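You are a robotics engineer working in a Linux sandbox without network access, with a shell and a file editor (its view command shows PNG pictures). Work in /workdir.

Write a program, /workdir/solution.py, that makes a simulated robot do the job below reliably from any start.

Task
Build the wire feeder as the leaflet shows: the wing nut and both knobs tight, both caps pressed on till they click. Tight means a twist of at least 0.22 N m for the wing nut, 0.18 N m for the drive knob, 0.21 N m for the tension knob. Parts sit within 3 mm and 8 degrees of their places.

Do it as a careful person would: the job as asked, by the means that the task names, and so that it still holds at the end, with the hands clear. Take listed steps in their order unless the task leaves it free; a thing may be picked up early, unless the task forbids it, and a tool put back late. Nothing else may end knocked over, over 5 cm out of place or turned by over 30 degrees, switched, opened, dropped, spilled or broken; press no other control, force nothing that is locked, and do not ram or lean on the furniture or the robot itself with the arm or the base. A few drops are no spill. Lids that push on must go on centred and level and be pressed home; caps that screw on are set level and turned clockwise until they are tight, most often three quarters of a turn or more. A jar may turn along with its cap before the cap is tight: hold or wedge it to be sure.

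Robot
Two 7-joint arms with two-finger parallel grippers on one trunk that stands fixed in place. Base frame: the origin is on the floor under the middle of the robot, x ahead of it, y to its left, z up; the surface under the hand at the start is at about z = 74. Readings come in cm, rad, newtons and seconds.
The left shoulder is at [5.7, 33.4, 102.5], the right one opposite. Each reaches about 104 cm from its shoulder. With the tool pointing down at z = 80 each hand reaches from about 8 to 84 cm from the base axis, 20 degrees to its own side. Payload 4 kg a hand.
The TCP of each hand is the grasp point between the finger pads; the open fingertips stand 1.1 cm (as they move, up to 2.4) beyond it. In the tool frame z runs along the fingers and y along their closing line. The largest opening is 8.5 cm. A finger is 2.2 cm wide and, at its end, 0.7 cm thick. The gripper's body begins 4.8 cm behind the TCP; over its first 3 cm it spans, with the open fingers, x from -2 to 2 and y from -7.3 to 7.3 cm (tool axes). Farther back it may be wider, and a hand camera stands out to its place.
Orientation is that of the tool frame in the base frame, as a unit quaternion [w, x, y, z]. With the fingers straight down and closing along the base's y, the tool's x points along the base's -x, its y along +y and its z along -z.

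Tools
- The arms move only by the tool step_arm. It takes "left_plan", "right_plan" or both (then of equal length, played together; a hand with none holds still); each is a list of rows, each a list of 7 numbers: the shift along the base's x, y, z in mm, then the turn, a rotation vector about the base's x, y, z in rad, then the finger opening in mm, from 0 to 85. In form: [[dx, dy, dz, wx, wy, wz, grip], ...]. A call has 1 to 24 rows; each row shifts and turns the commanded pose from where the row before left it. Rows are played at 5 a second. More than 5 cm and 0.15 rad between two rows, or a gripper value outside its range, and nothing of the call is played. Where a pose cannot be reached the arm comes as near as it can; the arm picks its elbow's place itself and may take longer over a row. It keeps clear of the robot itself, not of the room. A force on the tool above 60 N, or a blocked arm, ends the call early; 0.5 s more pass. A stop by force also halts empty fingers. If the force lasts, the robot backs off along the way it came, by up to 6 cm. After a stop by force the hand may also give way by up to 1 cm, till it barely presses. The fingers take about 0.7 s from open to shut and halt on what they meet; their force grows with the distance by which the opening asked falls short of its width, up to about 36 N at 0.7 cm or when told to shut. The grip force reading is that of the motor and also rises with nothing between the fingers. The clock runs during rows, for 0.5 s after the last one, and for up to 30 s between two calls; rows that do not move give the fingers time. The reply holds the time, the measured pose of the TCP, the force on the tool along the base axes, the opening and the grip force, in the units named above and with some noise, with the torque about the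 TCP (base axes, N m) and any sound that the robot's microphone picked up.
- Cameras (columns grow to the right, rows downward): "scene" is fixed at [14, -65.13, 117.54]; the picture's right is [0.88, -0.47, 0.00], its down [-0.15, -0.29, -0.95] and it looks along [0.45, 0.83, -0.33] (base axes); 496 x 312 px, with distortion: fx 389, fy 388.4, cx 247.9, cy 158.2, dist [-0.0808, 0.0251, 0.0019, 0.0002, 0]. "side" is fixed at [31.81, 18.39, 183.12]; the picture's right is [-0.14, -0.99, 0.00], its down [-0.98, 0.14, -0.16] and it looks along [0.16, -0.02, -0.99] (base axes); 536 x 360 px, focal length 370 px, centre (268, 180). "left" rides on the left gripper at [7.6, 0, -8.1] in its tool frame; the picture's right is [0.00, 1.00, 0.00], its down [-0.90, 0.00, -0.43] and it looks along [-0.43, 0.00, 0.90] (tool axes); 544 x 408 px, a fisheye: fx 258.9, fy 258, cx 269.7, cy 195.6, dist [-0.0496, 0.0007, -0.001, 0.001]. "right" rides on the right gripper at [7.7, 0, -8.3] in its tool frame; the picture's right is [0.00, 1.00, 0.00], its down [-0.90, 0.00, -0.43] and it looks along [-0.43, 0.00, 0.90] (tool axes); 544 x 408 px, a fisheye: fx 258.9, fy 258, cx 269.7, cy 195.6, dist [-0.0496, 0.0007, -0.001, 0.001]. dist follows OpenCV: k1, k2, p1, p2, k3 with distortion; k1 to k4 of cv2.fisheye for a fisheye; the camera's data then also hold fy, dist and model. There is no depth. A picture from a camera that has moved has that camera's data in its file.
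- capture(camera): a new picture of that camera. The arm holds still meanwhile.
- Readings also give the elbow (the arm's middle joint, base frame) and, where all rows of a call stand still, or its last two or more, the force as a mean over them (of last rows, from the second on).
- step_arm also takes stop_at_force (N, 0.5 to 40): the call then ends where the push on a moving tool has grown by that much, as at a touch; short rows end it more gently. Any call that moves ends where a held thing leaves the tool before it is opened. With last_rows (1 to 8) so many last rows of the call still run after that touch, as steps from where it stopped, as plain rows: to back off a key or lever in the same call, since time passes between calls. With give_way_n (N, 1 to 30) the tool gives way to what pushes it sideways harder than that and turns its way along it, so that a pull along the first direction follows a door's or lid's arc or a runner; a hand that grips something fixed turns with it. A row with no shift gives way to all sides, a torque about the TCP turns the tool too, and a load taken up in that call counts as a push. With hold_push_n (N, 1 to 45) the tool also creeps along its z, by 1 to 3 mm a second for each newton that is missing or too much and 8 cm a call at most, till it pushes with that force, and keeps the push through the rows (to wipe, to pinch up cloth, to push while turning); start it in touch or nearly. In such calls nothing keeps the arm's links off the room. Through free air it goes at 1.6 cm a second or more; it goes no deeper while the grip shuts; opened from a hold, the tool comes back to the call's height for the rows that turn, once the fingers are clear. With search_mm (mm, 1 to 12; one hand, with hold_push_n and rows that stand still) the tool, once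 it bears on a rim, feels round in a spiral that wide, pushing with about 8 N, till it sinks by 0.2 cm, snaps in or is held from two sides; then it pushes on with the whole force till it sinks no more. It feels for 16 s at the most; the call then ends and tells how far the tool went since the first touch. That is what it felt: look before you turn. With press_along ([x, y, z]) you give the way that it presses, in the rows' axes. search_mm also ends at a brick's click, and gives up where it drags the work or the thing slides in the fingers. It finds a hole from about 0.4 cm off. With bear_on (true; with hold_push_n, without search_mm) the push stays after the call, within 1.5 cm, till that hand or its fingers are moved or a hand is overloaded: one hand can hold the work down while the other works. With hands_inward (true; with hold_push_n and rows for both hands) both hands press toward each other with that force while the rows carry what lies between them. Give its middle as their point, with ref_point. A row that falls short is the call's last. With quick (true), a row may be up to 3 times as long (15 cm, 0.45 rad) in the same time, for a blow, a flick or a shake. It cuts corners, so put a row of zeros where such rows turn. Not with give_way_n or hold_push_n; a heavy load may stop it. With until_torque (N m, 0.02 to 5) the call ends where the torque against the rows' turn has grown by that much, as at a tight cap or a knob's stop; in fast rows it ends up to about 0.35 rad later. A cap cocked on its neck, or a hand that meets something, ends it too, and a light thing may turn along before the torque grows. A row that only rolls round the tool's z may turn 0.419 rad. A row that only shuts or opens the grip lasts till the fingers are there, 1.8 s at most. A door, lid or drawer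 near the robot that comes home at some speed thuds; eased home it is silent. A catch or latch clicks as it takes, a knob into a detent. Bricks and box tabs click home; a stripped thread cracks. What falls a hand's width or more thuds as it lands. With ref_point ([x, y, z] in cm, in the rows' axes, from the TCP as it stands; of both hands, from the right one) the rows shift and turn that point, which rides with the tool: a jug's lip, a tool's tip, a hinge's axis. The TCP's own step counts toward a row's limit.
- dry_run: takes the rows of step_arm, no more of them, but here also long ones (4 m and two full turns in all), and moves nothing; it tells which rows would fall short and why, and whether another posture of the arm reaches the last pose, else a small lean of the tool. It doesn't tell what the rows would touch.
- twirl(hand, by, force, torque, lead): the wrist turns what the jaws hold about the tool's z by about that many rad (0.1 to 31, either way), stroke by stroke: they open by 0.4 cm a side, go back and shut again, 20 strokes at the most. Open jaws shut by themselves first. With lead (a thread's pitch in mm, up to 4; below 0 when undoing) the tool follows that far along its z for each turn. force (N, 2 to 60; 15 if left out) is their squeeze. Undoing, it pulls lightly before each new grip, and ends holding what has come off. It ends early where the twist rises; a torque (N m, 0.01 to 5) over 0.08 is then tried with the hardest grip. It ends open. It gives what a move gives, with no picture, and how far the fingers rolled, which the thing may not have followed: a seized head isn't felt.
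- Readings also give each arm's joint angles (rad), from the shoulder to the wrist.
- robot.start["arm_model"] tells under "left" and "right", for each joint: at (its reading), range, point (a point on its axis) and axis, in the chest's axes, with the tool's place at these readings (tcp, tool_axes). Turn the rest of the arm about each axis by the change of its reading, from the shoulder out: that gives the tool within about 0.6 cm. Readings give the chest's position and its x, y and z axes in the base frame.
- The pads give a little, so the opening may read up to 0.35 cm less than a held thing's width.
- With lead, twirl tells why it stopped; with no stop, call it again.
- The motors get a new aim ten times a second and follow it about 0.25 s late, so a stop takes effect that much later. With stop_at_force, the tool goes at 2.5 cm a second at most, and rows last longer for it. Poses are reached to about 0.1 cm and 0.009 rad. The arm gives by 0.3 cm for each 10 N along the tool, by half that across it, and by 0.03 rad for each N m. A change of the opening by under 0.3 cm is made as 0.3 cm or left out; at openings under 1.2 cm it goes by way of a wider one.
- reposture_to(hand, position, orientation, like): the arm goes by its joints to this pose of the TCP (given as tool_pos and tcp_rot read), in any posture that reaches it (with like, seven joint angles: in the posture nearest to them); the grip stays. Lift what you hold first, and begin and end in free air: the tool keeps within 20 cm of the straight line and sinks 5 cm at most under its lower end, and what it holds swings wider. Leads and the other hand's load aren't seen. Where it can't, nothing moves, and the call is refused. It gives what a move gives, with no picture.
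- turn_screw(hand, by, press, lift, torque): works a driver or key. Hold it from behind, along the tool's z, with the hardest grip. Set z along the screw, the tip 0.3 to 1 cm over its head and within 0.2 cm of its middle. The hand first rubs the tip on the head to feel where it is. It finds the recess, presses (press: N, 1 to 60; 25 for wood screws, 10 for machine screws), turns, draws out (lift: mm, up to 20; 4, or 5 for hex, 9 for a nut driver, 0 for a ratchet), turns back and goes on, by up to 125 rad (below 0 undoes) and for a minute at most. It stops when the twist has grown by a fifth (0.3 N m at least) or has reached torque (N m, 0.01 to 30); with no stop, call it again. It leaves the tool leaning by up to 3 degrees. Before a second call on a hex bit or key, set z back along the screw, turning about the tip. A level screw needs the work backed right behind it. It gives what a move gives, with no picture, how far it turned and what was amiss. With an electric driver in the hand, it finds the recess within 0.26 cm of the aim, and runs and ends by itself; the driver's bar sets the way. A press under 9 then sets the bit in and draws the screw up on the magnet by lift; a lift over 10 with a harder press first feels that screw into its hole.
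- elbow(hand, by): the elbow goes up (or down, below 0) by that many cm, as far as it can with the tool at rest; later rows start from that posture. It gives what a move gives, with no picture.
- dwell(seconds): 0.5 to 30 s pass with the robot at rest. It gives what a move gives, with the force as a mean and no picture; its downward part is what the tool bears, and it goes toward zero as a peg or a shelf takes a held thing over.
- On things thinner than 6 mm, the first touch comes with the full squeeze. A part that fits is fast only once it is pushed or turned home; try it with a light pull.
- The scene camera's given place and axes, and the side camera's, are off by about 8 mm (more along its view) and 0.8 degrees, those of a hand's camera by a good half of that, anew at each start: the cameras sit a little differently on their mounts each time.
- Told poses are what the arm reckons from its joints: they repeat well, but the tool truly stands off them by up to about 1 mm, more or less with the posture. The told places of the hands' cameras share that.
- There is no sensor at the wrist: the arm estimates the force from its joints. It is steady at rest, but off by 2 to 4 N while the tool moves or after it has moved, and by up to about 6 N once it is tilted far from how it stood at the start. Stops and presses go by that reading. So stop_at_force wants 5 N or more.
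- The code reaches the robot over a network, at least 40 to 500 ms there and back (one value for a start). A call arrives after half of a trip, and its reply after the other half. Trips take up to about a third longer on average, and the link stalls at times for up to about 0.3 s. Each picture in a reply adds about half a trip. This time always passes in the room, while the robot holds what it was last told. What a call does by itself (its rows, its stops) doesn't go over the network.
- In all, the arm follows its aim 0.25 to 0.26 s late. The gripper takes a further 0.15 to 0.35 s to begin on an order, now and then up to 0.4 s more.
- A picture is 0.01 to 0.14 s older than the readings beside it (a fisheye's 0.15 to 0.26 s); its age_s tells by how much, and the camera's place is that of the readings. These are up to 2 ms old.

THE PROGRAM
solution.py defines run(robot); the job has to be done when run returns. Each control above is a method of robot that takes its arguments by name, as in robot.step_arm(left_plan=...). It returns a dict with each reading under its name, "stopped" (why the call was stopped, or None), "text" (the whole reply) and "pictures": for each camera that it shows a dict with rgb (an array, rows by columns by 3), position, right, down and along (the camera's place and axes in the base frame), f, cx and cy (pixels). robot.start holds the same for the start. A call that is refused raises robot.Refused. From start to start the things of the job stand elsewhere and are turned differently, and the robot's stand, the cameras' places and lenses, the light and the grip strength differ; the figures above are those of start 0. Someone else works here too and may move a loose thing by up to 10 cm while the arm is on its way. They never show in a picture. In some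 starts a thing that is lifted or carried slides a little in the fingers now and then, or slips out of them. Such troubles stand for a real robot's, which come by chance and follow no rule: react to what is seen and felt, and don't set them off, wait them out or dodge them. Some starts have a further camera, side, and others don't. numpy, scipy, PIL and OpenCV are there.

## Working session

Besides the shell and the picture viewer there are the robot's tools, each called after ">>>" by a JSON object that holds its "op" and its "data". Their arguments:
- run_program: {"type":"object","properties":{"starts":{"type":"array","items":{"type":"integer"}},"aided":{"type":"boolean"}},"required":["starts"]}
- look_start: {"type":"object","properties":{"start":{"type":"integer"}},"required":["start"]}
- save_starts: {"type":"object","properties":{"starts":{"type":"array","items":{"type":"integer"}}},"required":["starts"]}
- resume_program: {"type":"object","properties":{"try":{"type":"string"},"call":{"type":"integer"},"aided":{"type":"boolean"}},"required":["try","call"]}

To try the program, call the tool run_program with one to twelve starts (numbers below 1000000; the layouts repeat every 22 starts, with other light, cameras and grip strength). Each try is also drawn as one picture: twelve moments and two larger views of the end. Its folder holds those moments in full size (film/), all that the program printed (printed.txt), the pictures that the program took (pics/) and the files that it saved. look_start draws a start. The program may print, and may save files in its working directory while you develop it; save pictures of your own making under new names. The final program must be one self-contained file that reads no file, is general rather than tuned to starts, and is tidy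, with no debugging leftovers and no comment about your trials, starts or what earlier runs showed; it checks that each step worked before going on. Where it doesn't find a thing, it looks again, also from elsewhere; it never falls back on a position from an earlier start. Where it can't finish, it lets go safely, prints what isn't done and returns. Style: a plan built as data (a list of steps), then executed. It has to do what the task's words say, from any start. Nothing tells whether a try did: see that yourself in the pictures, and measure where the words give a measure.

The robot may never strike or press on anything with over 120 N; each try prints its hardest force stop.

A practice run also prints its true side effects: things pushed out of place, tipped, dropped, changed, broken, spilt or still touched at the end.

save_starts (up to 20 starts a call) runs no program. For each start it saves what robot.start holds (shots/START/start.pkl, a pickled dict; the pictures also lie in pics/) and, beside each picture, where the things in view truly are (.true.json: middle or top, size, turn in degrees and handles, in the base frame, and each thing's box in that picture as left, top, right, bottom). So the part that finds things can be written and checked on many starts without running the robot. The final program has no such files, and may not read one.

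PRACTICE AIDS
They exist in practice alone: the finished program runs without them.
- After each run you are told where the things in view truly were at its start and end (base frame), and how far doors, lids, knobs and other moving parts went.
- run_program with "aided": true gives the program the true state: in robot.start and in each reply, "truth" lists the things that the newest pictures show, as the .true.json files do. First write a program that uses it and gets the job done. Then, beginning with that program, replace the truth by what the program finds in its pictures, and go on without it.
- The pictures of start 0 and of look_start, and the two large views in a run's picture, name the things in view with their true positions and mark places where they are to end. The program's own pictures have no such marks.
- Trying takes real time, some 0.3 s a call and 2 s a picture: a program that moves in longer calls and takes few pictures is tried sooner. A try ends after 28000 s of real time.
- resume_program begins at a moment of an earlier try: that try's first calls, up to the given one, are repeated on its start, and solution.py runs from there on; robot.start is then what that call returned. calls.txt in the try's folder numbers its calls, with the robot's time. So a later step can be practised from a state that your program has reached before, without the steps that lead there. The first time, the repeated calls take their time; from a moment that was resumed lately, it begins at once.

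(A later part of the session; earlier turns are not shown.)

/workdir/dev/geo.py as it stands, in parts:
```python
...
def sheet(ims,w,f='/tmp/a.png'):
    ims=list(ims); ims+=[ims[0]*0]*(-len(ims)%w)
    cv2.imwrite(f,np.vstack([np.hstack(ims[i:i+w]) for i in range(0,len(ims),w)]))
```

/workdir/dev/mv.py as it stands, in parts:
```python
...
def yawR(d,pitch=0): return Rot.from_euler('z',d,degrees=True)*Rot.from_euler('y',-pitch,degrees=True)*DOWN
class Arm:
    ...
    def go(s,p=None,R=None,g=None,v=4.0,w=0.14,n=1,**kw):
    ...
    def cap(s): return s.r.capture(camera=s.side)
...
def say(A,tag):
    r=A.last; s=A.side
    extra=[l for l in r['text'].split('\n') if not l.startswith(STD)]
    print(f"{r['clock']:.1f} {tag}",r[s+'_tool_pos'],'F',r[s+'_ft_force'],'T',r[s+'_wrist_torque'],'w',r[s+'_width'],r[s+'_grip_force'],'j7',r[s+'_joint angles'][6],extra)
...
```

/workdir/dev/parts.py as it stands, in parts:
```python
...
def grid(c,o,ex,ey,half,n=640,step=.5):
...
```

>>> {"op": "run_program", "data": {"starts": [0], "aided": true}}

```text
start 0: the program ran to its end; ended at 121 s after 66 calls; force stops 0; side effects: none; picture: runs/005_start0/film.png
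truly, at the start (base frame, cm): brake disc middle [40.3, 30.3, 74.5], turned -179.0 degrees; small wire spool middle [56.2, 44.1, 76.9], turned -16.0 degrees; spool washer middle [69.3, 25.9, 74.5], turned -46.0 degrees; brake spring middle [46.9, 13.7, 75.0], turned 3.0 degrees; inlet guide middle [67.0, -16.9, 75.3], turned -168.0 degrees; outlet guide middle [48.8, -5.3, 75.3], turned -91.0 degrees; shaft spacer middle [44.7, 5.2, 74.5], turned 1.0 degrees; drive roll middle [52.6, -12.9, 74.6], turned 166.0 degrees; pressure arm middle [75.1, 13.4, 75.5], turned 118.0 degrees; pressure roller middle [63.0, -10.1, 74.6], turned 114.0 degrees; wing nut middle [66.9, 37.9, 74.8], turned 132.0 degrees; drive knob middle [69.9, -10.5, 75.4], turned 75.0 degrees; roller cap middle [71.2, 1.2, 74.7], turned -7.0 degrees; pivot cap middle [34.8, -2.1, 74.8], turned -73.0 degrees; tension knob middle [78.2, -13.6, 75.5], turned 135.0 degrees; feeder base middle [57.0, 14.0, 82.0], turned -90.0 degrees
truly, at the end (base frame, cm): brake disc middle [34.5, 31.1, 74.5], turned -180.0 degrees; small wire spool middle [57.0, 21.5, 81.7], turned -16.0 degrees; spool washer middle [57.0, 21.4, 86.0], turned -46.0 degrees; brake spring middle [57.0, 21.3, 87.5], turned -87.0 degrees; inlet guide middle [67.0, -16.9, 75.3], turned -168.0 degrees; outlet guide middle [48.8, -5.3, 75.3], turned -91.0 degrees; shaft spacer middle [44.7, 5.2, 74.5], turned 1.0 degrees; drive roll middle [52.6, -12.9, 74.6], turned 166.0 degrees; pressure arm middle [75.1, 13.4, 75.5], turned 118.0 degrees; pressure roller middle [63.0, -10.1, 74.6], turned 114.0 degrees; wing nut middle [66.9, 37.9, 74.8], turned 132.0 degrees; drive knob middle [69.9, -10.5, 75.4], turned 75.0 degrees; roller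 cap middle [71.2, 1.2, 74.7], turned -7.0 degrees; pivot cap middle [34.8, -2.1, 74.8], turned -73.0 degrees; tension knob middle [78.2, -13.6, 75.5], turned 135.0 degrees; feeder base middle [57.0, 14.0, 82.0], turned -90.0 degrees
truth spool washer [69.3, 26.0, 96.0] -45.0 0
75.1 hover [57.0, 21.63, 92.77] F [0.6, 0.7, 0.5] T [-0.05, 0.09, 0.17] w 3.48 35.8 j7 2.532 []
  truth spool washer [57.0, 21.6, 91.0] -45.0 0
stopped stopped in row 14 (left hand): the force on the tool changed by as much as was asked; the commanded pose now lies on the row's line, as far along as the tool got
78.9 in [57.02, 21.61, 87.81] F [0.0, -1.0, 3.0] T [0.1, 0.0, 0.1] w 3.48 34.8 j7 2.496 ["stopped in row 14 (left hand): the force on the tool changed by as much as was asked; the commanded pose now lies on the row's line, as far along as the tool got"]
  truth spool washer [57.0, 21.6, 86.0] -45.0 0
80.3 open [57.02, 21.61, 87.8] F [0.0, -0.6, 2.1] T [0.1, 0.01, 0.1] w 4.6 0.2 j7 2.494 []
  truth spool washer [57.0, 21.6, 86.0] -45.0 0
87.6 brake spring down [46.76, 13.82, 77.16] F [-6.1, 1.5, 6.4] T [-0.18, -0.38, 0.03] w 3.12 0.0 j7 0.794 []
89.0 shut [47.0, 13.83, 77.07] F [0.1, 0.0, 4.0] T [-0.16, -0.1, 0.04] w 1.8 35.7 j7 0.803 []
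90.8 up [46.9, 13.87, 98.01] F [-0.8, 0.7, -0.4] T [-0.09, -0.07, 0.01] w 1.8 35.9 j7 0.949 []
  truth brake spring [46.9, 13.7, 95.9] 3.0 0
96.7 hover [57.02, 21.62, 93.45] F [0.2, 0.9, -0.2] T [-0.07, 0.09, 0.05] w 1.8 35.8 j7 2.522 []
  truth brake spring [56.9, 21.6, 91.3] -86.0 0
stopped stopped in row 12 (left hand): the force on the tool changed by as much as was asked; the commanded pose now lies on the row's line, as far along as the tool got
100.1 in [56.94, 21.65, 89.56] F [-0.3, 0.5, 1.5] T [-0.02, -0.12, 0.12] w 1.8 35.3 j7 2.494 ["stopped in row 12 (left hand): the force on the tool changed by as much as was asked; the commanded pose now lies on the row's line, as far along as the tool got"]
117.3 search [57.12, 21.44, 89.55] F [-0.3, 3.4, 7.9] T [0.0, 0.0, -0.02] w 1.8 36.1 j7 2.512 ['the left tool went since the first touch: [0.14, -0.22, -0.02]']
stopped stopped in row 2 (left hand): the force on the tool changed by as much as was asked; the commanded pose now lies on the row's line, as far along as the tool got
118.5 in [57.1, 21.36, 89.55] F [0.0, 0.2, -0.7] T [-0.05, 0.04, -0.01] w 1.8 36.0 j7 2.519 ["stopped in row 2 (left hand): the force on the tool changed by as much as was asked; the commanded pose now lies on the row's line, as far along as the tool got"]
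  truth brake spring [57.0, 21.3, 87.5] -88.0 1
119.9 open [56.96, 21.17, 89.55] F [0.1, -0.6, -0.6] T [0.13, 0.04, 0.03] w 2.75 0.0 j7 2.513 []
  truth brake spring [57.0, 21.3, 87.5] -87.0 0
```

```bash
cd /workdir; cat runs/005*/printed.txt | cut -c1-420
```

```text
7.0 brake disc down [40.38, 30.4, 76.39] F [0.0, 1.2, 0.9] T [-0.21, 0.03, -0.04] w 5.83 0.0 j7 2.295 []
8.6 shut [40.36, 30.4, 76.4] F [-0.5, 1.1, 0.7] T [-0.19, -0.04, -0.03] w 0.0 29.1 j7 2.293 []
10.4 up [40.31, 30.47, 97.96] F [0.5, 0.3, 0.2] T [-0.12, 0.11, 0.04] w 0.0 28.7 j7 2.773 []
  truth brake disc [34.5, 31.1, 74.5] -180.0 0
14.7 hover [57.07, 21.64, 92.91] F [0.9, 0.2, 0.8] T [-0.18, 0.06, 0.03] w 0.0 29.0 j7 2.52 []
  truth brake disc [34.5, 31.1, 74.5] -180.0 0
stopped stopped in row 4 (left hand): the force on the tool changed by as much as was asked; the commanded pose now lies on the row's line, as far along as the tool got
16.2 in [57.11, 21.61, 92.35] F [-0.1, 0.4, 1.4] T [-0.15, 0.04, 0.09] w 0.0 28.9 j7 2.517 ["stopped in row 4 (left hand): the force on the tool changed by as much as was asked; the commanded pose now lies on the row's line, as far along as the tool got"]
33.5 search [57.28, 22.06, 92.37] F [-3.1, -1.2, 6.6] T [-0.08, 0.03, 0.01] w 0.0 29.2 j7 2.531 ['the left tool went since the first touch: [0.17, 0.45, 0.0]']
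stopped stopped in row 2 (left hand): the force on the tool changed by as much as was asked; the commanded pose now lies on the row's line, as far along as the tool got
34.6 in [57.32, 22.13, 92.38] F [-0.5, 0.1, 0.4] T [-0.01, -0.01, 0.03] w 0.0 29.2 j7 2.529 ["stopped in row 2 (left hand): the force on the tool changed by as much as was asked; the commanded pose now lies on the row's line, as far along as the tool got"]
  truth brake disc [34.5, 31.1, 74.5] -180.0 0
36.2 open [57.38, 22.24, 92.29] F [-0.3, 0.0, 0.5] T [-0.08, -0.07, 0.0] w 5.43 0.1 j7 2.529 []
  truth brake disc [34.5, 31.1, 74.5] -180.0 0
43.5 small wire spool down [56.26, 44.31, 80.7] F [0.9, -0.2, 1.5] T [-0.03, 0.14, 0.14] w 4.84 0.0 j7 2.852 []
46.2 shut [56.29, 44.34, 80.8] F [1.9, 1.1, 0.8] T [0.24, 0.15, 0.09] w 3.28 36.0 j7 2.855 []
47.8 up [56.22, 44.33, 97.89] F [-0.6, 1.3, -5.1] T [-0.2, -0.08, 0.1] w 3.28 35.7 j7 2.991 []
  truth small wire spool [56.1, 44.3, 94.0] -16.0 0
52.1 hover [56.98, 21.64, 97.17] F [-0.6, -0.4, -5.5] T [0.01, -0.07, 0.13] w 3.28 36.3 j7 2.559 []
  truth small wire spool [56.9, 21.6, 93.3] -16.0 0
59.3 in [57.04, 21.59, 85.89] F [3.9, -2.7, -3.8] T [0.06, 0.19, 0.11] w 3.28 36.0 j7 2.473 []
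  truth small wire spool [57.0, 21.5, 82.0] -16.0 0
60.8 open [57.01, 21.73, 85.9] F [0.0, 1.4, 1.1] T [-0.12, 0.0, 0.14] w 4.44 0.0 j7 2.475 []
  truth small wire spool [57.0, 21.5, 81.7] -16.0 0
67.0 spool washer down [69.3, 26.02, 76.29] F [-0.4, -0.5, 1.0] T [0.08, 0.07, 0.05] w 5.04 0.0 j7 2.688 []
68.9 shut [69.32, 26.02, 76.32] F [-0.2, -0.5, 3.2] T [0.06, 0.09, 0.06] w 3.48 34.7 j7 2.69 []
70.9 up [69.26, 26.06, 97.82] F [0.2, 0.6, 0.2] T [-0.1, 0.04, 0.09] w 3.48 34.9 j7 2.803 []
  truth spool washer [69.3, 26.0, 96.0] -45.0 0
75.1 hover [57.0, 21.63, 92.77] F [0.6, 0.7, 0.5] T [-0.05, 0.09, 0.17] w 3.48 35.8 j7 2.532 []
  truth spool washer [57.0, 21.6, 91.0] -45.0 0
stopped stopped in row 14 (left hand): the force on the tool changed by as much as was asked; the commanded pose now lies on the row's line, as far along as the tool got
78.9 in [57.02, 21.61, 87.81] F [0.0, -1.0, 3.0] T [0.1, 0.0, 0.1] w 3.48 34.8 j7 2.496 ["stopped in row 14 (left hand): the force on the tool changed by as much as was asked; the commanded pose now lies on the row's line, as far along as the tool got"]
  truth spool washer [57.0, 21.6, 86.0] -45.0 0
80.3 open [57.02, 21.61, 87.8] F [0.0, -0.6, 2.1] T [0.1, 0.01, 0.1] w 4.6 0.2 j7 2.494 []
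  truth spool washer [57.0, 21.6, 86.0] -45.0 0
87.6 brake spring down [46.76, 13.82, 77.16] F [-6.1, 1.5, 6.4] T [-0.18, -0.38, 0.03] w 3.12 0.0 j7 0.794 []
89.0 shut [47.0, 13.83, 77.07] F [0.1, 0.0, 4.0] T [-0.16, -0.1, 0.04] w 1.8 35.7 j7 0.803 []
90.8 up [46.9, 13.87, 98.01] F [-0.8, 0.7, -0.4] T [-0.09, -0.07, 0.01] w 1.8 35.9 j7 0.949 []
  truth brake spring [46.9, 13.7, 95.9] 3.0 0
96.7 hover [57.02, 21.62, 93.45] F [0.2, 0.9, -0.2] T [-0.07, 0.09, 0.05] w 1.8 35.8 j7 2.522 []
  truth brake spring [56.9, 21.6, 91.3] -86.0 0
stopped stopped in row 12 (left hand): the force on the tool changed by as much as was asked; the commanded pose now lies on the row's line, as far along as the tool got
100.1 in [56.94, 21.65, 89.56] F [-0.3, 0.5, 1.5] T [-0.02, -0.12, 0.12] w 1.8 35.3 j7 2.494 ["stopped in row 12 (left hand): the force on the tool changed by as much as was asked; the commanded pose now lies on the row's line, as far along as the tool got"]
117.3 search [57.12, 21.44, 89.55] F [-0.3, 3.4, 7.9] T [0.0, 0.0, -0.02] w 1.8 36.1 j7 2.512 ['the left tool went since the first touch: [0.14, -0.22, -0.02]']
stopped stopped in row 2 (left hand): the force on the tool changed by as much as was asked; the commanded pose now lies on the row's line, as far along as the tool got
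118.5 in [57.1, 21.36, 89.55] F [0.0, 0.2, -0.7] T [-0.05, 0.04, -0.01] w 1.8 36.0 j7 2.519 ["stopped in row 2 (left hand): the force on the tool changed by as much as was asked; the commanded pose now lies on the row's line, as far along as the tool got"]
  truth brake spring [57.0, 21.3, 87.5] -88.0 1
119.9 open [56.96, 21.17, 89.55] F [0.1, -0.6, -0.6] T [0.13, 0.04, 0.03] w 2.75 0.0 j7 2.513 []
  truth brake spring [57.0, 21.3, 87.5] -87.0 0
```

```bash
cd /workdir; cat > solution.py <<'E'
import sys; sys.path.insert(0,'/workdir/dev')
from mv import *
def run(robot):
    T={t['name']:t for t in robot.start['truth']}
    L=Arm(robot,'left'); R=Arm(robot,'right')
    L.go([45,25,100]); 
    # right camera looks level along +y at the left hand
    R.go([45,-15,110]); R.go([45,-15,110],yawR(90)); R.go([45,-8,113],yawR(90,60)); say(R,'R')
    for g in (85,36,10):
        L.go(g=g,n=3); R.cap(); print('tcp',L.last['left_tool_pos'],L.last['left_tcp_rot'])
    L.go(R=yawR(90))
    for g in (85,36,10):
        L.go(g=g,n=3); R.cap(); print('tcp',L.last['left_tool_pos'],L.last['left_tcp_rot'])
    r=robot.dry_run(left_plan=[[0,0,-50,0,0,0,50],[450,0,0,0,0,0,50]]); print({k:v for k,v in r.items() if k not in('truth','pictures')})
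    r=robot.dry_run(left_plan=[[0,0,-50,0,0,0,50],[0,0,0,0,0,-3,50]]); print({k:v for k,v in r.items() if k not in('truth','pictures')})
    r=robot.dry_run(left_plan=[[0,0,-50,0,0,0,50]]); print({k:v for k,v in r.items() if k not in('truth','pictures')})
    r=R.cap(); print([k for k in r])
E
```

```text
(no output)
```

>>> {"op": "run_program", "data": {"starts": [0], "aided": true}}

```text
start 0: the program ran to its end; ended at 25 s after 21 calls; force stops 0; side effects: none; picture: runs/006_start0/film.png
truly, at the start (base frame, cm): brake disc middle [40.3, 30.3, 74.5], turned -179.0 degrees; small wire spool middle [56.2, 44.1, 76.9], turned -16.0 degrees; spool washer middle [69.3, 25.9, 74.5], turned -46.0 degrees; brake spring middle [46.9, 13.7, 75.0], turned 3.0 degrees; inlet guide middle [67.0, -16.9, 75.3], turned -168.0 degrees; outlet guide middle [48.8, -5.3, 75.3], turned -91.0 degrees; shaft spacer middle [44.7, 5.2, 74.5], turned 1.0 degrees; drive roll middle [52.6, -12.9, 74.6], turned 166.0 degrees; pressure arm middle [75.1, 13.4, 75.5], turned 118.0 degrees; pressure roller middle [63.0, -10.1, 74.6], turned 114.0 degrees; wing nut middle [66.9, 37.9, 74.8], turned 132.0 degrees; drive knob middle [69.9, -10.5, 75.4], turned 75.0 degrees; roller cap middle [71.2, 1.2, 74.7], turned -7.0 degrees; pivot cap middle [34.8, -2.1, 74.8], turned -73.0 degrees; tension knob middle [78.2, -13.6, 75.5], turned 135.0 degrees; feeder base middle [57.0, 14.0, 82.0], turned -90.0 degrees
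truly, at the end (base frame, cm): brake disc middle [40.3, 30.3, 74.5], turned -179.0 degrees; small wire spool middle [56.2, 44.1, 76.9], turned -16.0 degrees; spool washer middle [69.3, 25.9, 74.5], turned -46.0 degrees; brake spring middle [46.9, 13.7, 75.0], turned 3.0 degrees; inlet guide middle [67.0, -16.9, 75.3], turned -168.0 degrees; outlet guide middle [48.8, -5.3, 75.3], turned -91.0 degrees; shaft spacer middle [44.7, 5.2, 74.5], turned 1.0 degrees; drive roll middle [52.6, -12.9, 74.6], turned 166.0 degrees; pressure arm middle [75.1, 13.4, 75.5], turned 118.0 degrees; pressure roller middle [63.0, -10.1, 74.6], turned 114.0 degrees; wing nut middle [66.9, 37.9, 74.8], turned 132.0 degrees; drive knob middle [69.9, -10.5, 75.4], turned 75.0 degrees; roller cap middle [71.2, 1.2, 74.7], turned -7.0 degrees; pivot cap middle [34.8, -2.1, 74.8], turned -73.0 degrees; tension knob middle [78.2, -13.6, 75.5], turned 135.0 degrees; feeder base middle [57.0, 14.0, 82.0], turned -90.0 degrees
8.3 R [44.79, -7.97, 112.99] F [-1.6, -3.0, -4.2] T [0.74, -0.54, -0.13] w 8.51 0.0 j7 2.99 []
tcp [45.01, 25.08, 100.0] [0.0, -0.001, 1.0, 0.001]
tcp [45.01, 25.08, 100.0] [0.0, -0.001, 1.0, 0.001]
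tcp [45.01, 25.08, 100.0] [0.0, -0.001, 1.0, 0.001]
tcp [44.97, 25.02, 99.94] [0.001, -0.706, 0.708, -0.001]
tcp [44.97, 25.02, 99.94] [0.001, -0.706, 0.708, -0.001]
tcp [44.97, 25.02, 99.94] [0.001, -0.706, 0.708, -0.001]
{'stopped': None, 'text': 'left hand would fall short: row 2 (row 2: joint 4 at its end (1 is at the shoulder); short by 14.6 cm and 0.0 rad; no clear posture reaches the last pose from here)', 'left hand would fall short': 'row 2 (row 2: joint 4 at its end (1 is at the shoulder); short by 14.6 cm and 0.0 rad; no clear posture reaches the last pose from here)'}
{'stopped': None, 'text': 'every row is in reach', 'every row is in reach': ''}
{'stopped': None, 'text': 'every row is in reach', 'every row is in reach': ''}
['stopped', 'text', 'taken', 'truth', 'pictures']
```

```bash
cd /workdir; cat > dev/hand.py <<'E'
import sys; sys.path.insert(0,'dev')
from parts import *
fs=sorted(glob.glob('runs/006_start0/pics/*right.png'))[1:7]
ims=[grid(L(f),[45,25,110],[1,0,0],[0,0,1],14,n=660,step=2) for f in fs]
sheet(ims,3)
E
python3 dev/hand.py
```

```text
(no output)
```

View /tmp/a.png

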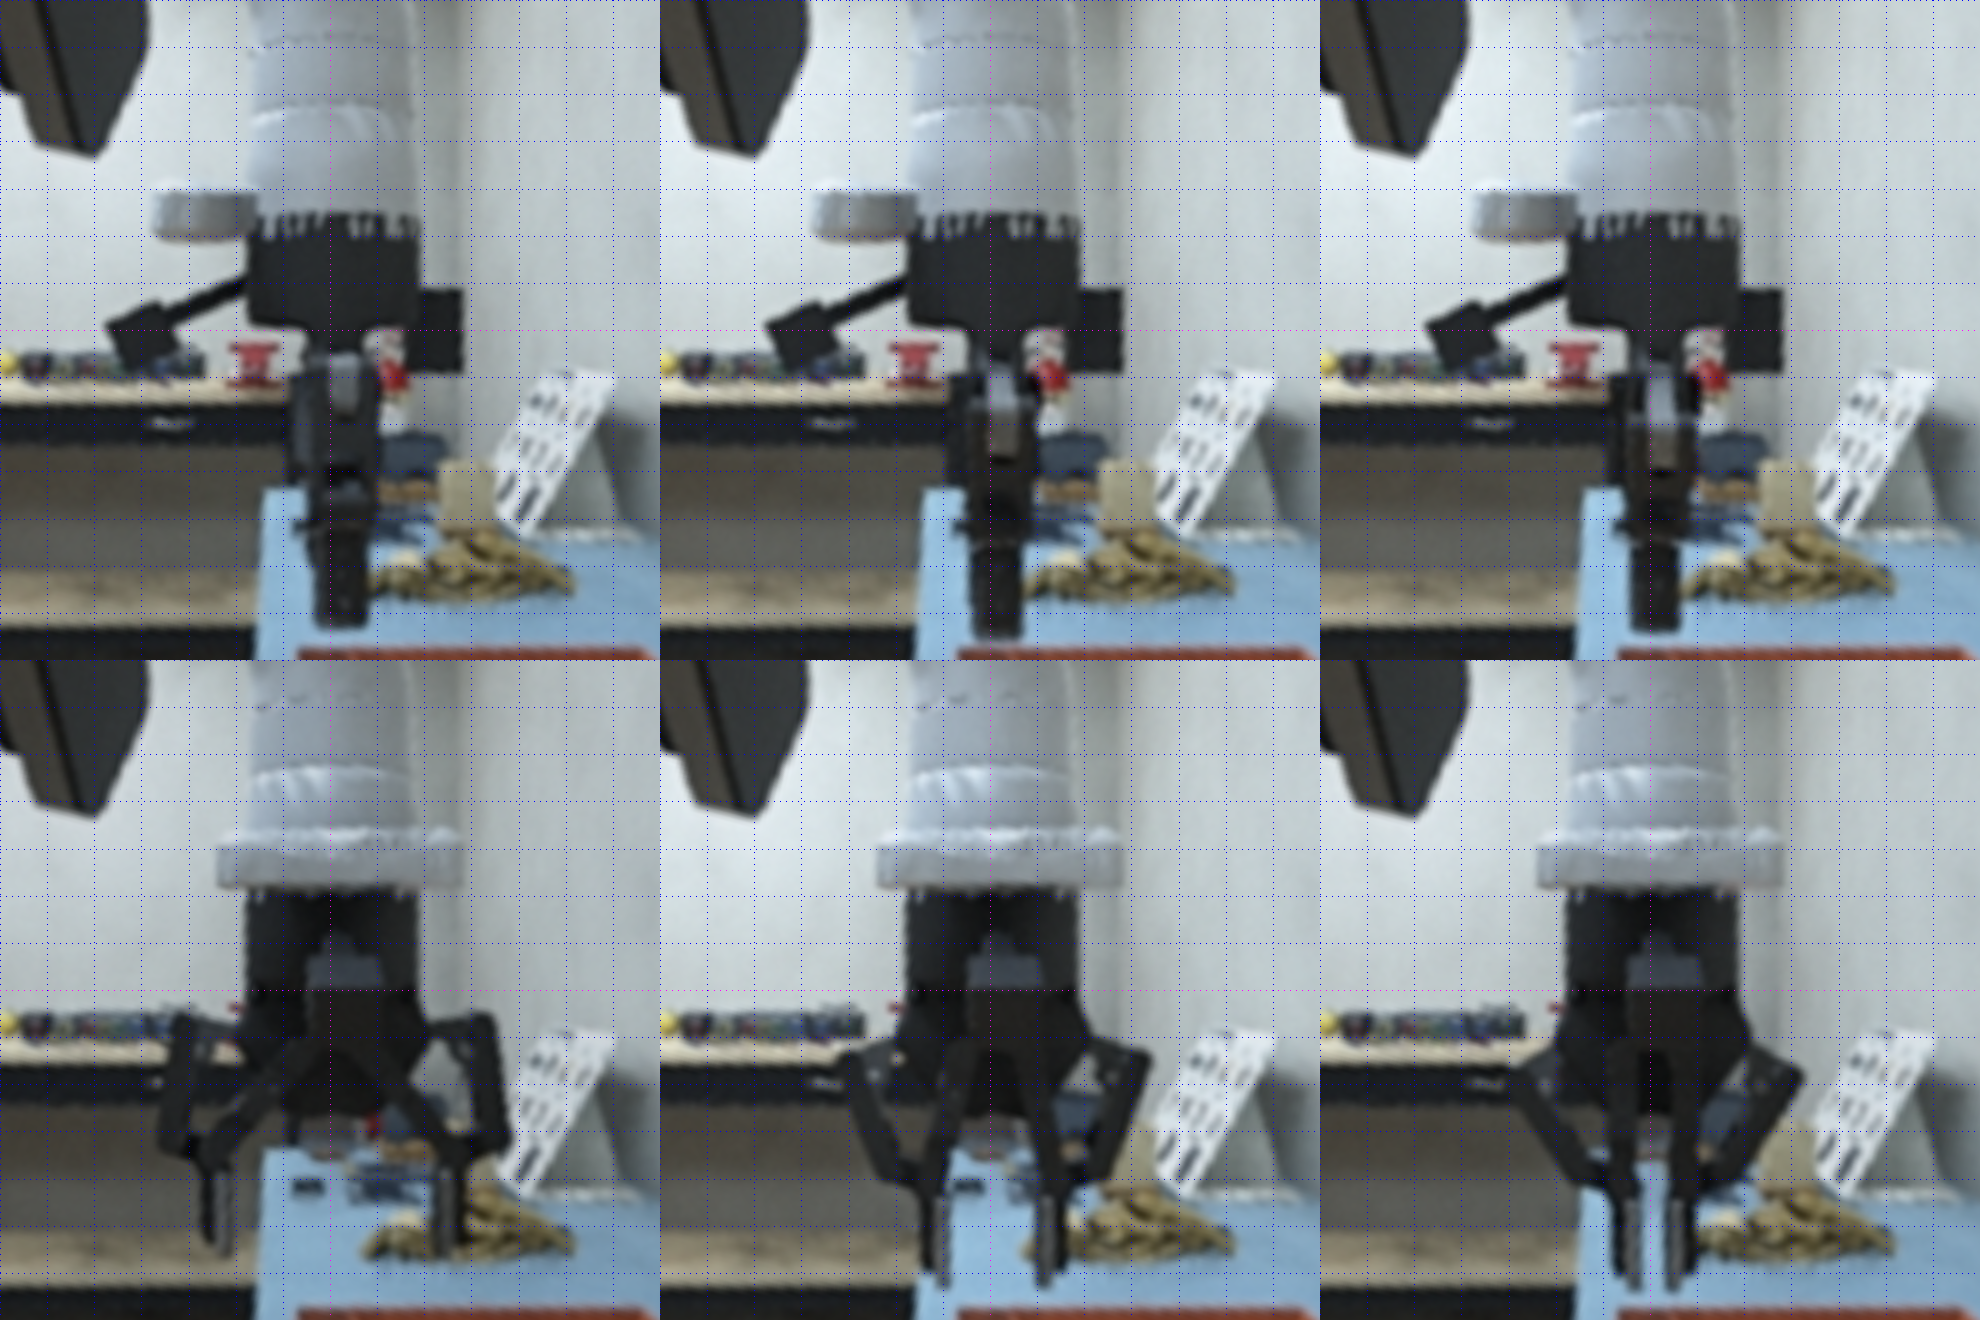

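```bash
cd /workdir; cat > dev/mv2.py <<'E'
import numpy as np
from scipy.spatial.transform import Rotation as Rot
def q2R(q): return Rot.from_quat([q[1],q[2],q[3],q[0]])
DOWN=Rot.from_matrix([[-1,0,0],[0,1,0],[0,0,-1]])
def yawR(d,pitch=0): return Rot.from_euler('z',d,degrees=True)*Rot.from_euler('y',-pitch,degrees=True)*DOWN
def ext(w): return np.sqrt(5.71**2-(w/2-.55)**2)-4.35+1.1
STD=('clock','left_','right_','chest','left joints','right joints')
class Arm:
    def __init__(s,robot,side):
        s.r=robot; s.side=side; s.last=robot.start; s.g=min(85,s.last[side+'_width']*10); s.sync()
    def sync(s):
        s.p=np.array(s.last[s.side+'_tool_pos'],float); s.R=q2R(s.last[s.side+'_tcp_rot'])
        y=s.R.apply([0,1,0]); yaw=np.degrees(np.arctan2(-y[0],y[1]))
        z=s.R.apply([0,0,1]); s.pitch=np.degrees(np.arctan2(z[0]*np.cos(np.radians(yaw))+z[1]*np.sin(np.radians(yaw)),-z[2]))
        sg=1 if s.side=='left' else -1
        guess=sg*(2.6-s.last[s.side+'_joint angles'][6])*62
        s.yaw=guess+(yaw-guess+180)%360-180
    def go(s,p=None,yaw=None,pitch=None,g=None,v=4.0,w=0.14,n=1,**kw):
        p=s.p if p is None else np.array(p,float); g=s.g if g is None else g
        yaw=s.yaw if yaw is None else yaw; pitch=s.pitch if pitch is None else pitch
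        d=p-s.p; ang=np.radians(np.hypot(yaw-s.yaw,pitch-s.pitch))
        n=int(max(n,np.ceil(np.linalg.norm(d)/v),np.ceil(ang/w)))
        Rs=[s.R]+[yawR(s.yaw+(yaw-s.yaw)*t,s.pitch+(pitch-s.pitch)*t) for t in np.arange(1,n+1)/n]
        rows=[[float(x) for x in [*(d*10/n),*(b*a.inv()).as_rotvec(),g]] for a,b in zip(Rs,Rs[1:])]
        for i in range(0,n,24):
            s.last=s.r.step_arm(**{s.side+'_plan':rows[i:i+24]},**kw)
            if s.last['stopped']: break
        s.p=p; s.R=Rs[-1]; s.g=g; s.yaw=yaw; s.pitch=pitch
        if s.last['stopped'] or 'hold_push_n' in kw: s.sync()
        elif np.linalg.norm(s.p-s.last[s.side+'_tool_pos'])>0.5:
            print('short',s.p,s.last[s.side+'_tool_pos']); s.sync()
        return s.last
    def cap(s): return s.r.capture(camera=s.side)
    def say(A,tag):
        r=A.last; s=A.side
        extra=[l[:230] if not l.startswith('stopped') else l[:70] for l in r['text'].split('\n') if not l.startswith(STD)]
        print(f"{r['clock']:.1f} {tag}",r[s+'_tool_pos'],'F',r[s+'_ft_force'],'T',r[s+'_wrist_torque'],'w',r[s+'_width'],r[s+'_grip_force'],'j7',r[s+'_joint angles'][6],*extra)
    def truth(A,n,quiet=False):
        r=A.cap()
        for t in r['truth']:
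            if t['name']==n:
                if not quiet: print('  truth',n,t['centre'],t['yaw'],t['tilt'])
                return t
        print('  truth',n,'not seen')
    def tcp(s,G,w,yaw,pitch,delta,xi=0): return np.array(G)-yawR(yaw,pitch).apply([xi,0,ext(w)-delta])
    def near(s,yaw,period=180,mid=None):
        mid=(90 if s.side=='left' else -90) if mid is None else mid
        return mid+(yaw-mid+period/2)%period-period/2
OFF=np.array([.03,.1])
def pick(A,n,c,w,tip,yaw=0,dyaw=None,off=0,mid=None,period=180):
    for _ in range(2):
        A.go([c[0],c[1],93] if np.hypot(c[0]-6,abs(c[1])-33)<66 else [c[0]-8,c[1],90],yaw=A.near(0,360),pitch=0,g=w*10+14); t=A.truth(n,True); c=np.array(t['centre'][:2])+OFF
    a=np.radians(t['yaw']); c=c+off*np.array([np.cos(a),np.sin(a)])
    if dyaw is not None: yaw=A.near(t['yaw']+dyaw,period,mid)
    e=ext(w)
    A.go([*c,74+tip+e+6],yaw); A.go([*c,74+tip+e],v=1.5); A.go(g=0); A.say(n+' shut'); A.go([*c,86]); A.go([min(c[0],64),c[1],96])
    return t,yaw
def insert(A,n,xy,top,rest,w,tip,yaw,z=96,search=True):
    e=ext(w)+tip
    A.go([*xy,z],yaw); A.go([*xy,top+.5+e],v=2,n=3); A.say('hover'); A.truth(n)
    A.go([*xy,rest+e-.2],v=.4,stop_at_force=6); A.say('in')
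    if A.p[2]>top+e-.25 and search:
        A.go(n=2,hold_push_n=8,search_mm=4); A.say('search')
        A.go([*A.p[:2],rest+e-.2],v=.4,stop_at_force=6); A.say('in')
    A.truth(n)
def release(A,n,w,z=96):
    A.go(g=w*10+7); A.go([*A.p[:2],z]); A.truth(n)
E
cat > solution.py <<'E'
import sys; sys.path.insert(0,'/workdir/dev')
from mv2 import *
def run(robot):
    T={t['name']:t['centre'] for t in robot.start['truth']}
    L=Arm(robot,'left'); R=Arm(robot,'right')
    R.go([45,-35,105])
    L.go([50,25,98])
    for d in [(.03,0,0)]*4+[(-.03,0,0)]*4+[(0,.03,0)]*4+[(0,-.03,0)]*4:
        r=L.go(L.p+d); print(np.round((r['left_tool_pos']-L.p)*10,1),end=' ')
    print()
    for i in range(4):
        r=L.go(n=3); print(np.round((r['left_tool_pos']-L.p)*10,1),end=' ')
    print()
    sp=np.array([57,21.5])+OFF
    for n,w,tip,rest,yaw in(('brake disc',4.4,.15,84.4,0),('small wire spool',3.4,4.45,79.8,0),('spool washer',3.6,.15,85.6,0),('brake spring',1.8,.5,86.6,0)):
        pick(L,n,T[n],w,tip,yaw); insert(L,n,sp,90,rest,w,tip,0,98); release(L,n,w,98)
    n='wing nut'
    L.go([*T[n][:2],92],g=52); t=L.truth(n); a=np.radians(t['yaw']-90); a=np.array([np.cos(a),np.sin(a),0])
    G=np.r_[t['centre'][:2]+OFF,74.85]+.45*a; yaw=L.near(t['yaw']+90,360,150)
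    p=L.tcp(G,3.6,yaw,30,.35,.2); L.go(p+[-8,0,10],yaw-90); L.go(p+[-4,0,10],yaw); L.go(p+[0,0,8],yaw,30); L.say('over nut'); L.truth(n)
    L.go(p,v=1.5); L.say('at nut'); L.go(g=0); L.say('shut'); L.truth(n); L.go(p+[0,0,10]); L.truth(n)
    G=np.array([62,43,75.45])
    p=L.tcp(G,3.6,180,-55,.35,.2); L.go(p+[0,0,12],180,-55); L.say('turned'); L.truth(n)
    L.go(p+[0,0,1]); L.go(p-[0,0,.3],v=.2,stop_at_force=5); L.say('down'); L.truth(n); L.go(g=50); L.truth(n); L.go(L.p+[0,0,10]); L.truth(n)
    L.go([58,43,92],90,0); L.truth(n)
E
```

```text
(no output)
```

>>> {"op": "run_program", "data": {"starts": [0], "aided": true}}

```text
start 0: the program ran to its end; ended at 142 s after 113 calls; force stops 0; side effects: none; picture: runs/007_start0/film.png
truly, at the start (base frame, cm): brake disc middle [40.3, 30.3, 74.5], turned -179.0 degrees; small wire spool middle [56.2, 44.1, 76.9], turned -16.0 degrees; spool washer middle [69.3, 25.9, 74.5], turned -46.0 degrees; brake spring middle [46.9, 13.7, 75.0], turned 3.0 degrees; inlet guide middle [67.0, -16.9, 75.3], turned -168.0 degrees; outlet guide middle [48.8, -5.3, 75.3], turned -91.0 degrees; shaft spacer middle [44.7, 5.2, 74.5], turned 1.0 degrees; drive roll middle [52.6, -12.9, 74.6], turned 166.0 degrees; pressure arm middle [75.1, 13.4, 75.5], turned 118.0 degrees; pressure roller middle [63.0, -10.1, 74.6], turned 114.0 degrees; wing nut middle [66.9, 37.9, 74.8], turned 132.0 degrees; drive knob middle [69.9, -10.5, 75.4], turned 75.0 degrees; roller cap middle [71.2, 1.2, 74.7], turned -7.0 degrees; pivot cap middle [34.8, -2.1, 74.8], turned -73.0 degrees; tension knob middle [78.2, -13.6, 75.5], turned 135.0 degrees; feeder base middle [57.0, 14.0, 82.0], turned -90.0 degrees
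truly, at the end (base frame, cm): brake disc middle [57.0, 21.5, 79.3], turned -180.0 degrees; small wire spool middle [57.0, 21.6, 82.7], turned -16.0 degrees; spool washer middle [57.0, 21.6, 86.1], turned -45.0 degrees; brake spring middle [57.1, 21.5, 87.6], turned 2.0 degrees; inlet guide middle [67.0, -16.9, 75.3], turned -168.0 degrees; outlet guide middle [48.8, -5.3, 75.3], turned -91.0 degrees; shaft spacer middle [44.7, 5.2, 74.5], turned 1.0 degrees; drive roll middle [52.6, -12.9, 74.6], turned 166.0 degrees; pressure arm middle [75.1, 13.4, 75.5], turned 118.0 degrees; pressure roller middle [63.0, -10.1, 74.6], turned 114.0 degrees; wing nut middle [61.7, 43.0, 75.0], turned 89.0 degrees; drive knob middle [69.9, -10.5, 75.4], turned 75.0 degrees; roller cap middle [71.2, 1.2, 74.7], turned -7.0 degrees; pivot cap middle [34.8, -2.1, 74.8], turned -73.0 degrees; tension knob middle [78.2, -13.6, 75.5], turned 135.0 degrees; magnet middle [59.9, 57.0, 75.7], turned -90.0 degrees
80.87] F [1.0, 2.1, 1.1] T [-0.31, -0.08, 0.12] w 3.28 35.8 j7 2.841
55.4 hover [57.0, 21.61, 97.28] F [1.0, 0.2, -5.9] T [0.0, 0.17, 0.19] w 3.28 36.4 j7 2.552
  truth small wire spool [57.0, 21.6, 93.3] -16.0 0
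62.5 in [57.03, 21.6, 86.66] F [0.6, 1.0, 1.3] T [-0.17, 0.25, 0.03] w 3.28 35.7 j7 2.471
  truth small wire spool [57.0, 21.6, 82.7] -16.0 0
  truth small wire spool [57.0, 21.6, 82.7] -16.0 0
73.5 spool washer shut [69.31, 26.01, 76.5] F [0.4, 2.5, 0.5] T [-0.33, 0.01, 0.17] w 3.48 35.7 j7 2.681
78.5 hover [57.05, 21.61, 92.94] F [0.4, 0.4, 0.2] T [-0.09, 0.07, 0.06] w 3.48 35.5 j7 2.519
  truth spool washer [57.0, 21.6, 90.9] -45.0 0
82.0 in [57.01, 21.61, 88.1] F [0.0, 1.7, 4.8] T [-0.29, 0.15, 0.11] w 3.48 36.0 j7 2.48
  truth spool washer [57.0, 21.6, 86.1] -45.0 0
  truth spool washer [57.0, 21.6, 86.1] -45.0 0
91.5 brake spring shut [46.91, 13.75, 76.99] F [-1.3, 1.0, 1.2] T [-0.16, -0.16, 0.11] w 1.72 35.5 j7 2.079
96.7 hover [57.0, 21.54, 93.49] F [0.2, 0.3, 0.9] T [0.02, 0.08, 0.02] w 1.72 35.7 j7 2.517
  truth brake spring [57.0, 21.5, 91.5] 2.0 0
99.7 in [57.09, 21.54, 89.57] F [0.5, 1.2, 2.9] T [-0.09, -0.09, 0.11] w 1.72 36.0 j7 2.487
  truth brake spring [57.1, 21.5, 87.6] 2.0 0
  truth brake spring [57.1, 21.5, 87.6] 2.0 0
  truth wing nut [66.9, 37.9, 74.8] 132.0 90
short [67.86825332 38.84480708 84.65736813] [67.25, 38.91, 85.07]
115.1 over nut [67.25, 38.91, 85.07] F [0.1, -0.3, -0.7] T [-0.07, 0.07, 0.15] w 5.24 0.1 j7 -0.59 left hand out of reach, approached as far as the arm can: row 4 (row 4: joint 6 at its end (1 is at the shoulder); short by 0.7 cm and 0.087 rad)
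  truth wing nut [66.9, 37.9, 74.8] 132.0 90
117.1 at nut [67.84, 38.86, 76.69] F [-1.0, -1.0, 1.4] T [0.14, -0.19, 0.11] w 5.24 0.1 j7 -0.559
119.0 shut [67.84, 38.87, 76.7] F [-1.0, -1.2, 0.9] T [0.15, -0.19, 0.1] w 3.61 35.6 j7 -0.559
  truth wing nut [66.9, 37.9, 74.9] 132.0 91
short [67.86825332 38.84480708 86.65736813] [67.64, 38.82, 84.37]
  truth wing nut [66.7, 37.8, 82.5] 132.0 90
129.3 turned [60.32, 42.93, 88.68] F [1.5, 0.4, -1.3] T [-0.02, -0.02, 0.04] w 3.61 35.9 j7 0.651
  truth wing nut [62.0, 42.8, 87.0] 91.0 10
133.6 down [60.36, 43.03, 76.74] F [0.8, 1.5, 0.1] T [-0.29, 0.16, -0.12] w 3.61 35.6 j7 0.719 stopped in row 7 (left hand): the force on the tool changed by as much
  truth wing nut [62.0, 43.0, 75.2] 91.0 10
  truth wing nut [61.7, 43.0, 75.0] 89.0 0
  truth wing nut [61.7, 43.0, 75.0] 89.0 0
  truth wing nut [61.7, 43.0, 75.0] 89.0 0
```

```bash
cd /workdir; head -32 runs/007*/printed.txt | cut -c1-420; tail -1 runs/007*/calls.txt
```

```text
[ 0.2  0.4 -0.5] [-0.1  0.4 -0.3] [ 0.4  0.3 -0.3] [ 0.1  0.3 -0.3] [ 0.4  0.3 -0.3] [ 0.7  0.3 -0.3] [ 0.2  0.6 -0.1] [ 0.5  0.6 -0.2] [ 0.5  0.3 -0.2] [ 0.5 -0.  -0.2] [ 0.5 -0.3 -0.2] [ 0.5 -0.6 -0.2] [ 0.5 -0.3 -0.2] [ 0.5 -0.  -0.2] [ 0.5  0.3 -0.2] [ 0.5  0.6 -0.2] 
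[ 0.5  0.6 -0.2] [ 0.5  0.6 -0.2] [ 0.5  0.6 -0.2] [ 0.5  0.6 -0.2] 
30.4 brake disc shut [40.37, 30.43, 76.34] F [0.5, 0.8, -0.6] T [-0.13, 0.11, 0.17] w 4.4 35.7 j7 2.279
35.8 hover [57.02, 21.6, 92.83] F [0.0, 0.2, 0.9] T [-0.12, -0.05, -0.01] w 4.4 34.9 j7 2.515
  truth brake disc [56.9, 21.6, 91.0] -179.0 0
39.8 in [57.02, 21.56, 86.59] F [1.5, -0.8, -0.6] T [-0.03, -0.14, 0.11] w 4.4 35.7 j7 2.466
  truth brake disc [56.9, 21.5, 84.8] -179.0 0
  truth brake disc [57.0, 21.5, 79.3] -180.0 0
50.1 small wire spool shut [56.21, 44.24, 80.87] F [1.0, 2.1, 1.1] T [-0.31, -0.08, 0.12] w 3.28 35.8 j7 2.841
55.4 hover [57.0, 21.61, 97.28] F [1.0, 0.2, -5.9] T [0.0, 0.17, 0.19] w 3.28 36.4 j7 2.552
  truth small wire spool [57.0, 21.6, 93.3] -16.0 0
62.5 in [57.03, 21.6, 86.66] F [0.6, 1.0, 1.3] T [-0.17, 0.25, 0.03] w 3.28 35.7 j7 2.471
  truth small wire spool [57.0, 21.6, 82.7] -16.0 0
  truth small wire spool [57.0, 21.6, 82.7] -16.0 0
73.5 spool washer shut [69.31, 26.01, 76.5] F [0.4, 2.5, 0.5] T [-0.33, 0.01, 0.17] w 3.48 35.7 j7 2.681
78.5 hover [57.05, 21.61, 92.94] F [0.4, 0.4, 0.2] T [-0.09, 0.07, 0.06] w 3.48 35.5 j7 2.519
  truth spool washer [57.0, 21.6, 90.9] -45.0 0
82.0 in [57.01, 21.61, 88.1] F [0.0, 1.7, 4.8] T [-0.29, 0.15, 0.11] w 3.48 36.0 j7 2.48
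  truth spool washer [57.0, 21.6, 86.1] -45.0 0
  truth spool washer [57.0, 21.6, 86.1] -45.0 0
91.5 brake spring shut [46.91, 13.75, 76.99] F [-1.3, 1.0, 1.2] T [-0.16, -0.16, 0.11] w 1.72 35.5 j7 2.079
96.7 hover [57.0, 21.54, 93.49] F [0.2, 0.3, 0.9] T [0.02, 0.08, 0.02] w 1.72 35.7 j7 2.517
  truth brake spring [57.0, 21.5, 91.5] 2.0 0
99.7 in [57.09, 21.54, 89.57] F [0.5, 1.2, 2.9] T [-0.09, -0.09, 0.11] w 1.72 36.0 j7 2.487
  truth brake spring [57.1, 21.5, 87.6] 2.0 0
  truth brake spring [57.1, 21.5, 87.6] 2.0 0
  truth wing nut [66.9, 37.9, 74.8] 132.0 90
short [67.86825332 38.84480708 84.65736813] [67.25, 38.91, 85.07]
115.1 over nut [67.25, 38.91, 85.07] F [0.1, -0.3, -0.7] T [-0.07, 0.07, 0.15] w 5.24 0.1 j7 -0.59 left hand out of reach, approached as far as the arm can: row 4 (row 4: joint 6 at its end (1 is at the shoulder); short by 0.7 cm and 0.087 rad)
  truth wing nut [66.9, 37.9, 74.8] 132.0 90
117.1 at nut [67.84, 38.86, 76.69] F [-1.0, -1.0, 1.4] T [0.14, -0.19, 0.11] w 5.24 0.1 j7 -0.559
119.0 shut [67.84, 38.87, 76.7] F [-1.0, -1.2, 0.9] T [0.15, -0.19, 0.1] w 3.61 35.6 j7 -0.559
113 141.5 s capture
```

```bash
cd /workdir; cat > solution.py <<'E'
import sys; sys.path.insert(0,'/workdir/dev')
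from mv2 import *
def run(robot):
    robot.start=robot.dwell(seconds=.5)
    L=Arm(robot,'left'); R=Arm(robot,'right'); print(L.yaw,L.pitch)
    sp=np.array([57,21.5])+OFF; n='wing nut'
    pick(L,n,[61.7,43],3.6,.8,dyaw=90,mid=270)
    insert(L,n,sp,90,88.6,3.6,.8,L.yaw,98,search=False)
    for i in range(6):
        L.go(yaw=L.yaw-45,hold_push_n=4); L.say('turn'); L.truth(n)
    for i in range(5):
        L.last=robot.twirl(hand='left',by=6.28,force=30,torque=.3,lead=1.25); L.say('twirl'); print(L.last['text'].split('\n')[-1]); L.truth(n); L.truth('brake spring')
        if L.last['stopped']: break
E
```

```text
(no output)
```

>>> {"op": "resume_program", "data": {"try": "007_start0", "call": 113, "aided": true}}

```text
start 0: the program ran to its end; ended at 356 s after 43 calls; force stops 0; side effects: none; picture: runs/008_start0/film.png
truly, at the start (base frame, cm): brake disc middle [40.3, 30.3, 74.5], turned -179.0 degrees; small wire spool middle [56.2, 44.1, 76.9], turned -16.0 degrees; spool washer middle [69.3, 25.9, 74.5], turned -46.0 degrees; brake spring middle [46.9, 13.7, 75.0], turned 3.0 degrees; inlet guide middle [67.0, -16.9, 75.3], turned -168.0 degrees; outlet guide middle [48.8, -5.3, 75.3], turned -91.0 degrees; shaft spacer middle [44.7, 5.2, 74.5], turned 1.0 degrees; drive roll middle [52.6, -12.9, 74.6], turned 166.0 degrees; pressure arm middle [75.1, 13.4, 75.5], turned 118.0 degrees; pressure roller middle [63.0, -10.1, 74.6], turned 114.0 degrees; wing nut middle [66.9, 37.9, 74.8], turned 132.0 degrees; drive knob middle [69.9, -10.5, 75.4], turned 75.0 degrees; roller cap middle [71.2, 1.2, 74.7], turned -7.0 degrees; pivot cap middle [34.8, -2.1, 74.8], turned -73.0 degrees; tension knob middle [78.2, -13.6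, 75.5], turned 135.0 degrees; feeder base middle [57.0, 14.0, 82.0], turned -90.0 degrees
truly, at the end (base frame, cm): brake disc middle [57.0, 21.5, 79.3], turned -180.0 degrees; small wire spool middle [57.0, 21.6, 82.7], turned -16.0 degrees; spool washer middle [57.0, 21.6, 86.1], turned -45.0 degrees; brake spring middle [57.1, 21.5, 87.6], turned 2.0 degrees; inlet guide middle [67.0, -16.9, 75.3], turned -168.0 degrees; outlet guide middle [48.8, -5.3, 75.3], turned -91.0 degrees; shaft spacer middle [44.7, 5.2, 74.5], turned 1.0 degrees; drive roll middle [52.6, -12.9, 74.6], turned 166.0 degrees; pressure arm middle [75.1, 13.4, 75.5], turned 118.0 degrees; pressure roller middle [63.0, -10.1, 74.6], turned 114.0 degrees; wing nut middle [57.0, 21.5, 89.7], turned 179.0 degrees; drive knob middle [69.9, -10.5, 75.4], turned 75.0 degrees; roller cap middle [71.2, 1.2, 74.7], turned -7.0 degrees; pivot cap middle [34.8, -2.1, 74.8], turned -73.0 degrees; tension knob middle [78.2, -13.6, 75.5], turned 135.0 degrees; feeder base middle [57.0, 14.0, 82.0], turned -90.0 degrees
89.83786138229311 0.08115527819811309
160.6 wing nut shut [61.7, 43.05, 76.98] F [-0.5, 1.3, 0.2] T [-0.16, -0.04, 0.11] w 3.61 35.6 j7 -2.702
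166.1 hover [57.05, 21.57, 93.47] F [0.4, 0.5, 1.3] T [-0.12, 0.11, 0.18] w 3.61 35.8 j7 -2.964
  truth wing nut [57.0, 21.5, 91.5] 89.0 0
168.1 in [56.98, 21.54, 92.33] F [0.7, 1.4, 2.1] T [-0.22, 0.08, 0.12] w 3.61 35.3 j7 -2.957 stopped in row 6 (left hand): the force on the tool changed by as much
  truth wing nut [57.0, 21.5, 90.4] 89.0 0
170.1 turn [56.99, 21.57, 92.31] F [-1.3, -0.7, 2.4] T [-0.09, 0.06, 0.08] w 3.61 35.2 j7 -2.269
  truth wing nut [57.0, 21.5, 90.4] 44.0 0
172.2 turn [57.01, 21.57, 92.3] F [-0.8, -0.2, 3.9] T [-0.1, -0.01, 0.15] w 3.61 35.3 j7 -1.587
  truth wing nut [57.0, 21.5, 90.3] -1.0 0
174.2 turn [57.04, 21.57, 92.26] F [-1.5, 0.2, 4.1] T [-0.01, -0.02, 0.16] w 3.61 35.8 j7 -0.901
  truth wing nut [57.0, 21.5, 90.3] -46.0 0
176.2 turn [57.03, 21.55, 92.24] F [3.6, -1.0, 4.3] T [-0.02, 0.4, 0.18] w 3.61 36.3 j7 -0.215
  truth wing nut [57.0, 21.5, 90.3] -91.0 0
178.3 turn [57.02, 21.52, 92.22] F [-0.8, -1.6, 3.5] T [-0.01, 0.03, 0.07] w 3.61 36.0 j7 0.471
  truth wing nut [57.0, 21.5, 90.3] -136.0 0
180.3 turn [56.99, 21.52, 92.21] F [0.0, -0.7, 3.4] T [-0.17, 0.12, 0.15] w 3.61 35.6 j7 1.154
  truth wing nut [57.0, 21.5, 90.3] 179.0 0
214.3 twirl [56.98, 21.57, 92.07] F [-0.6, -0.4, -0.3] T [0.07, -0.04, 0.19] w 5.37 0.2 j7 1.154 fingers rolled: 6.283 strokes: 4
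strokes: 4
  truth wing nut [57.0, 21.5, 90.2] 180.0 0
  truth brake spring [57.1, 21.5, 87.6] 2.0 0
249.6 twirl [56.97, 21.47, 92.02] F [-0.2, 1.1, 0.7] T [-0.12, -0.05, 0.17] w 5.37 0.0 j7 1.148 fingers rolled: 6.283 strokes: 4
strokes: 4
  truth wing nut [57.0, 21.5, 90.0] 180.0 0
  truth brake spring [57.1, 21.5, 87.6] 2.0 0
284.4 twirl [56.96, 21.54, 91.9] F [-0.9, 0.6, 1.4] T [-0.07, -0.04, 0.15] w 5.37 0.1 j7 1.134 fingers rolled: 6.283 strokes: 4
strokes: 4
  truth wing nut [57.0, 21.5, 89.9] -180.0 0
  truth brake spring [57.1, 21.5, 87.6] 2.0 0
319.7 twirl [56.94, 21.59, 91.77] F [-1.0, 0.6, 0.8] T [-0.05, -0.13, 0.14] w 5.37 0.0 j7 1.141 fingers rolled: 6.283 strokes: 4
strokes: 4
  truth wing nut [57.0, 21.5, 89.8] 180.0 0
  truth brake spring [57.1, 21.5, 87.6] 2.0 0
355.9 twirl [56.94, 21.64, 91.6] F [-0.1, 0.5, 0.1] T [-0.09, 0.04, 0.07] w 5.37 0.1 j7 1.143 fingers rolled: 6.283 strokes: 4
strokes: 4
  truth wing nut [57.0, 21.5, 89.7] 179.0 0
  truth brake spring [57.1, 21.5, 87.6] 2.0 0
```

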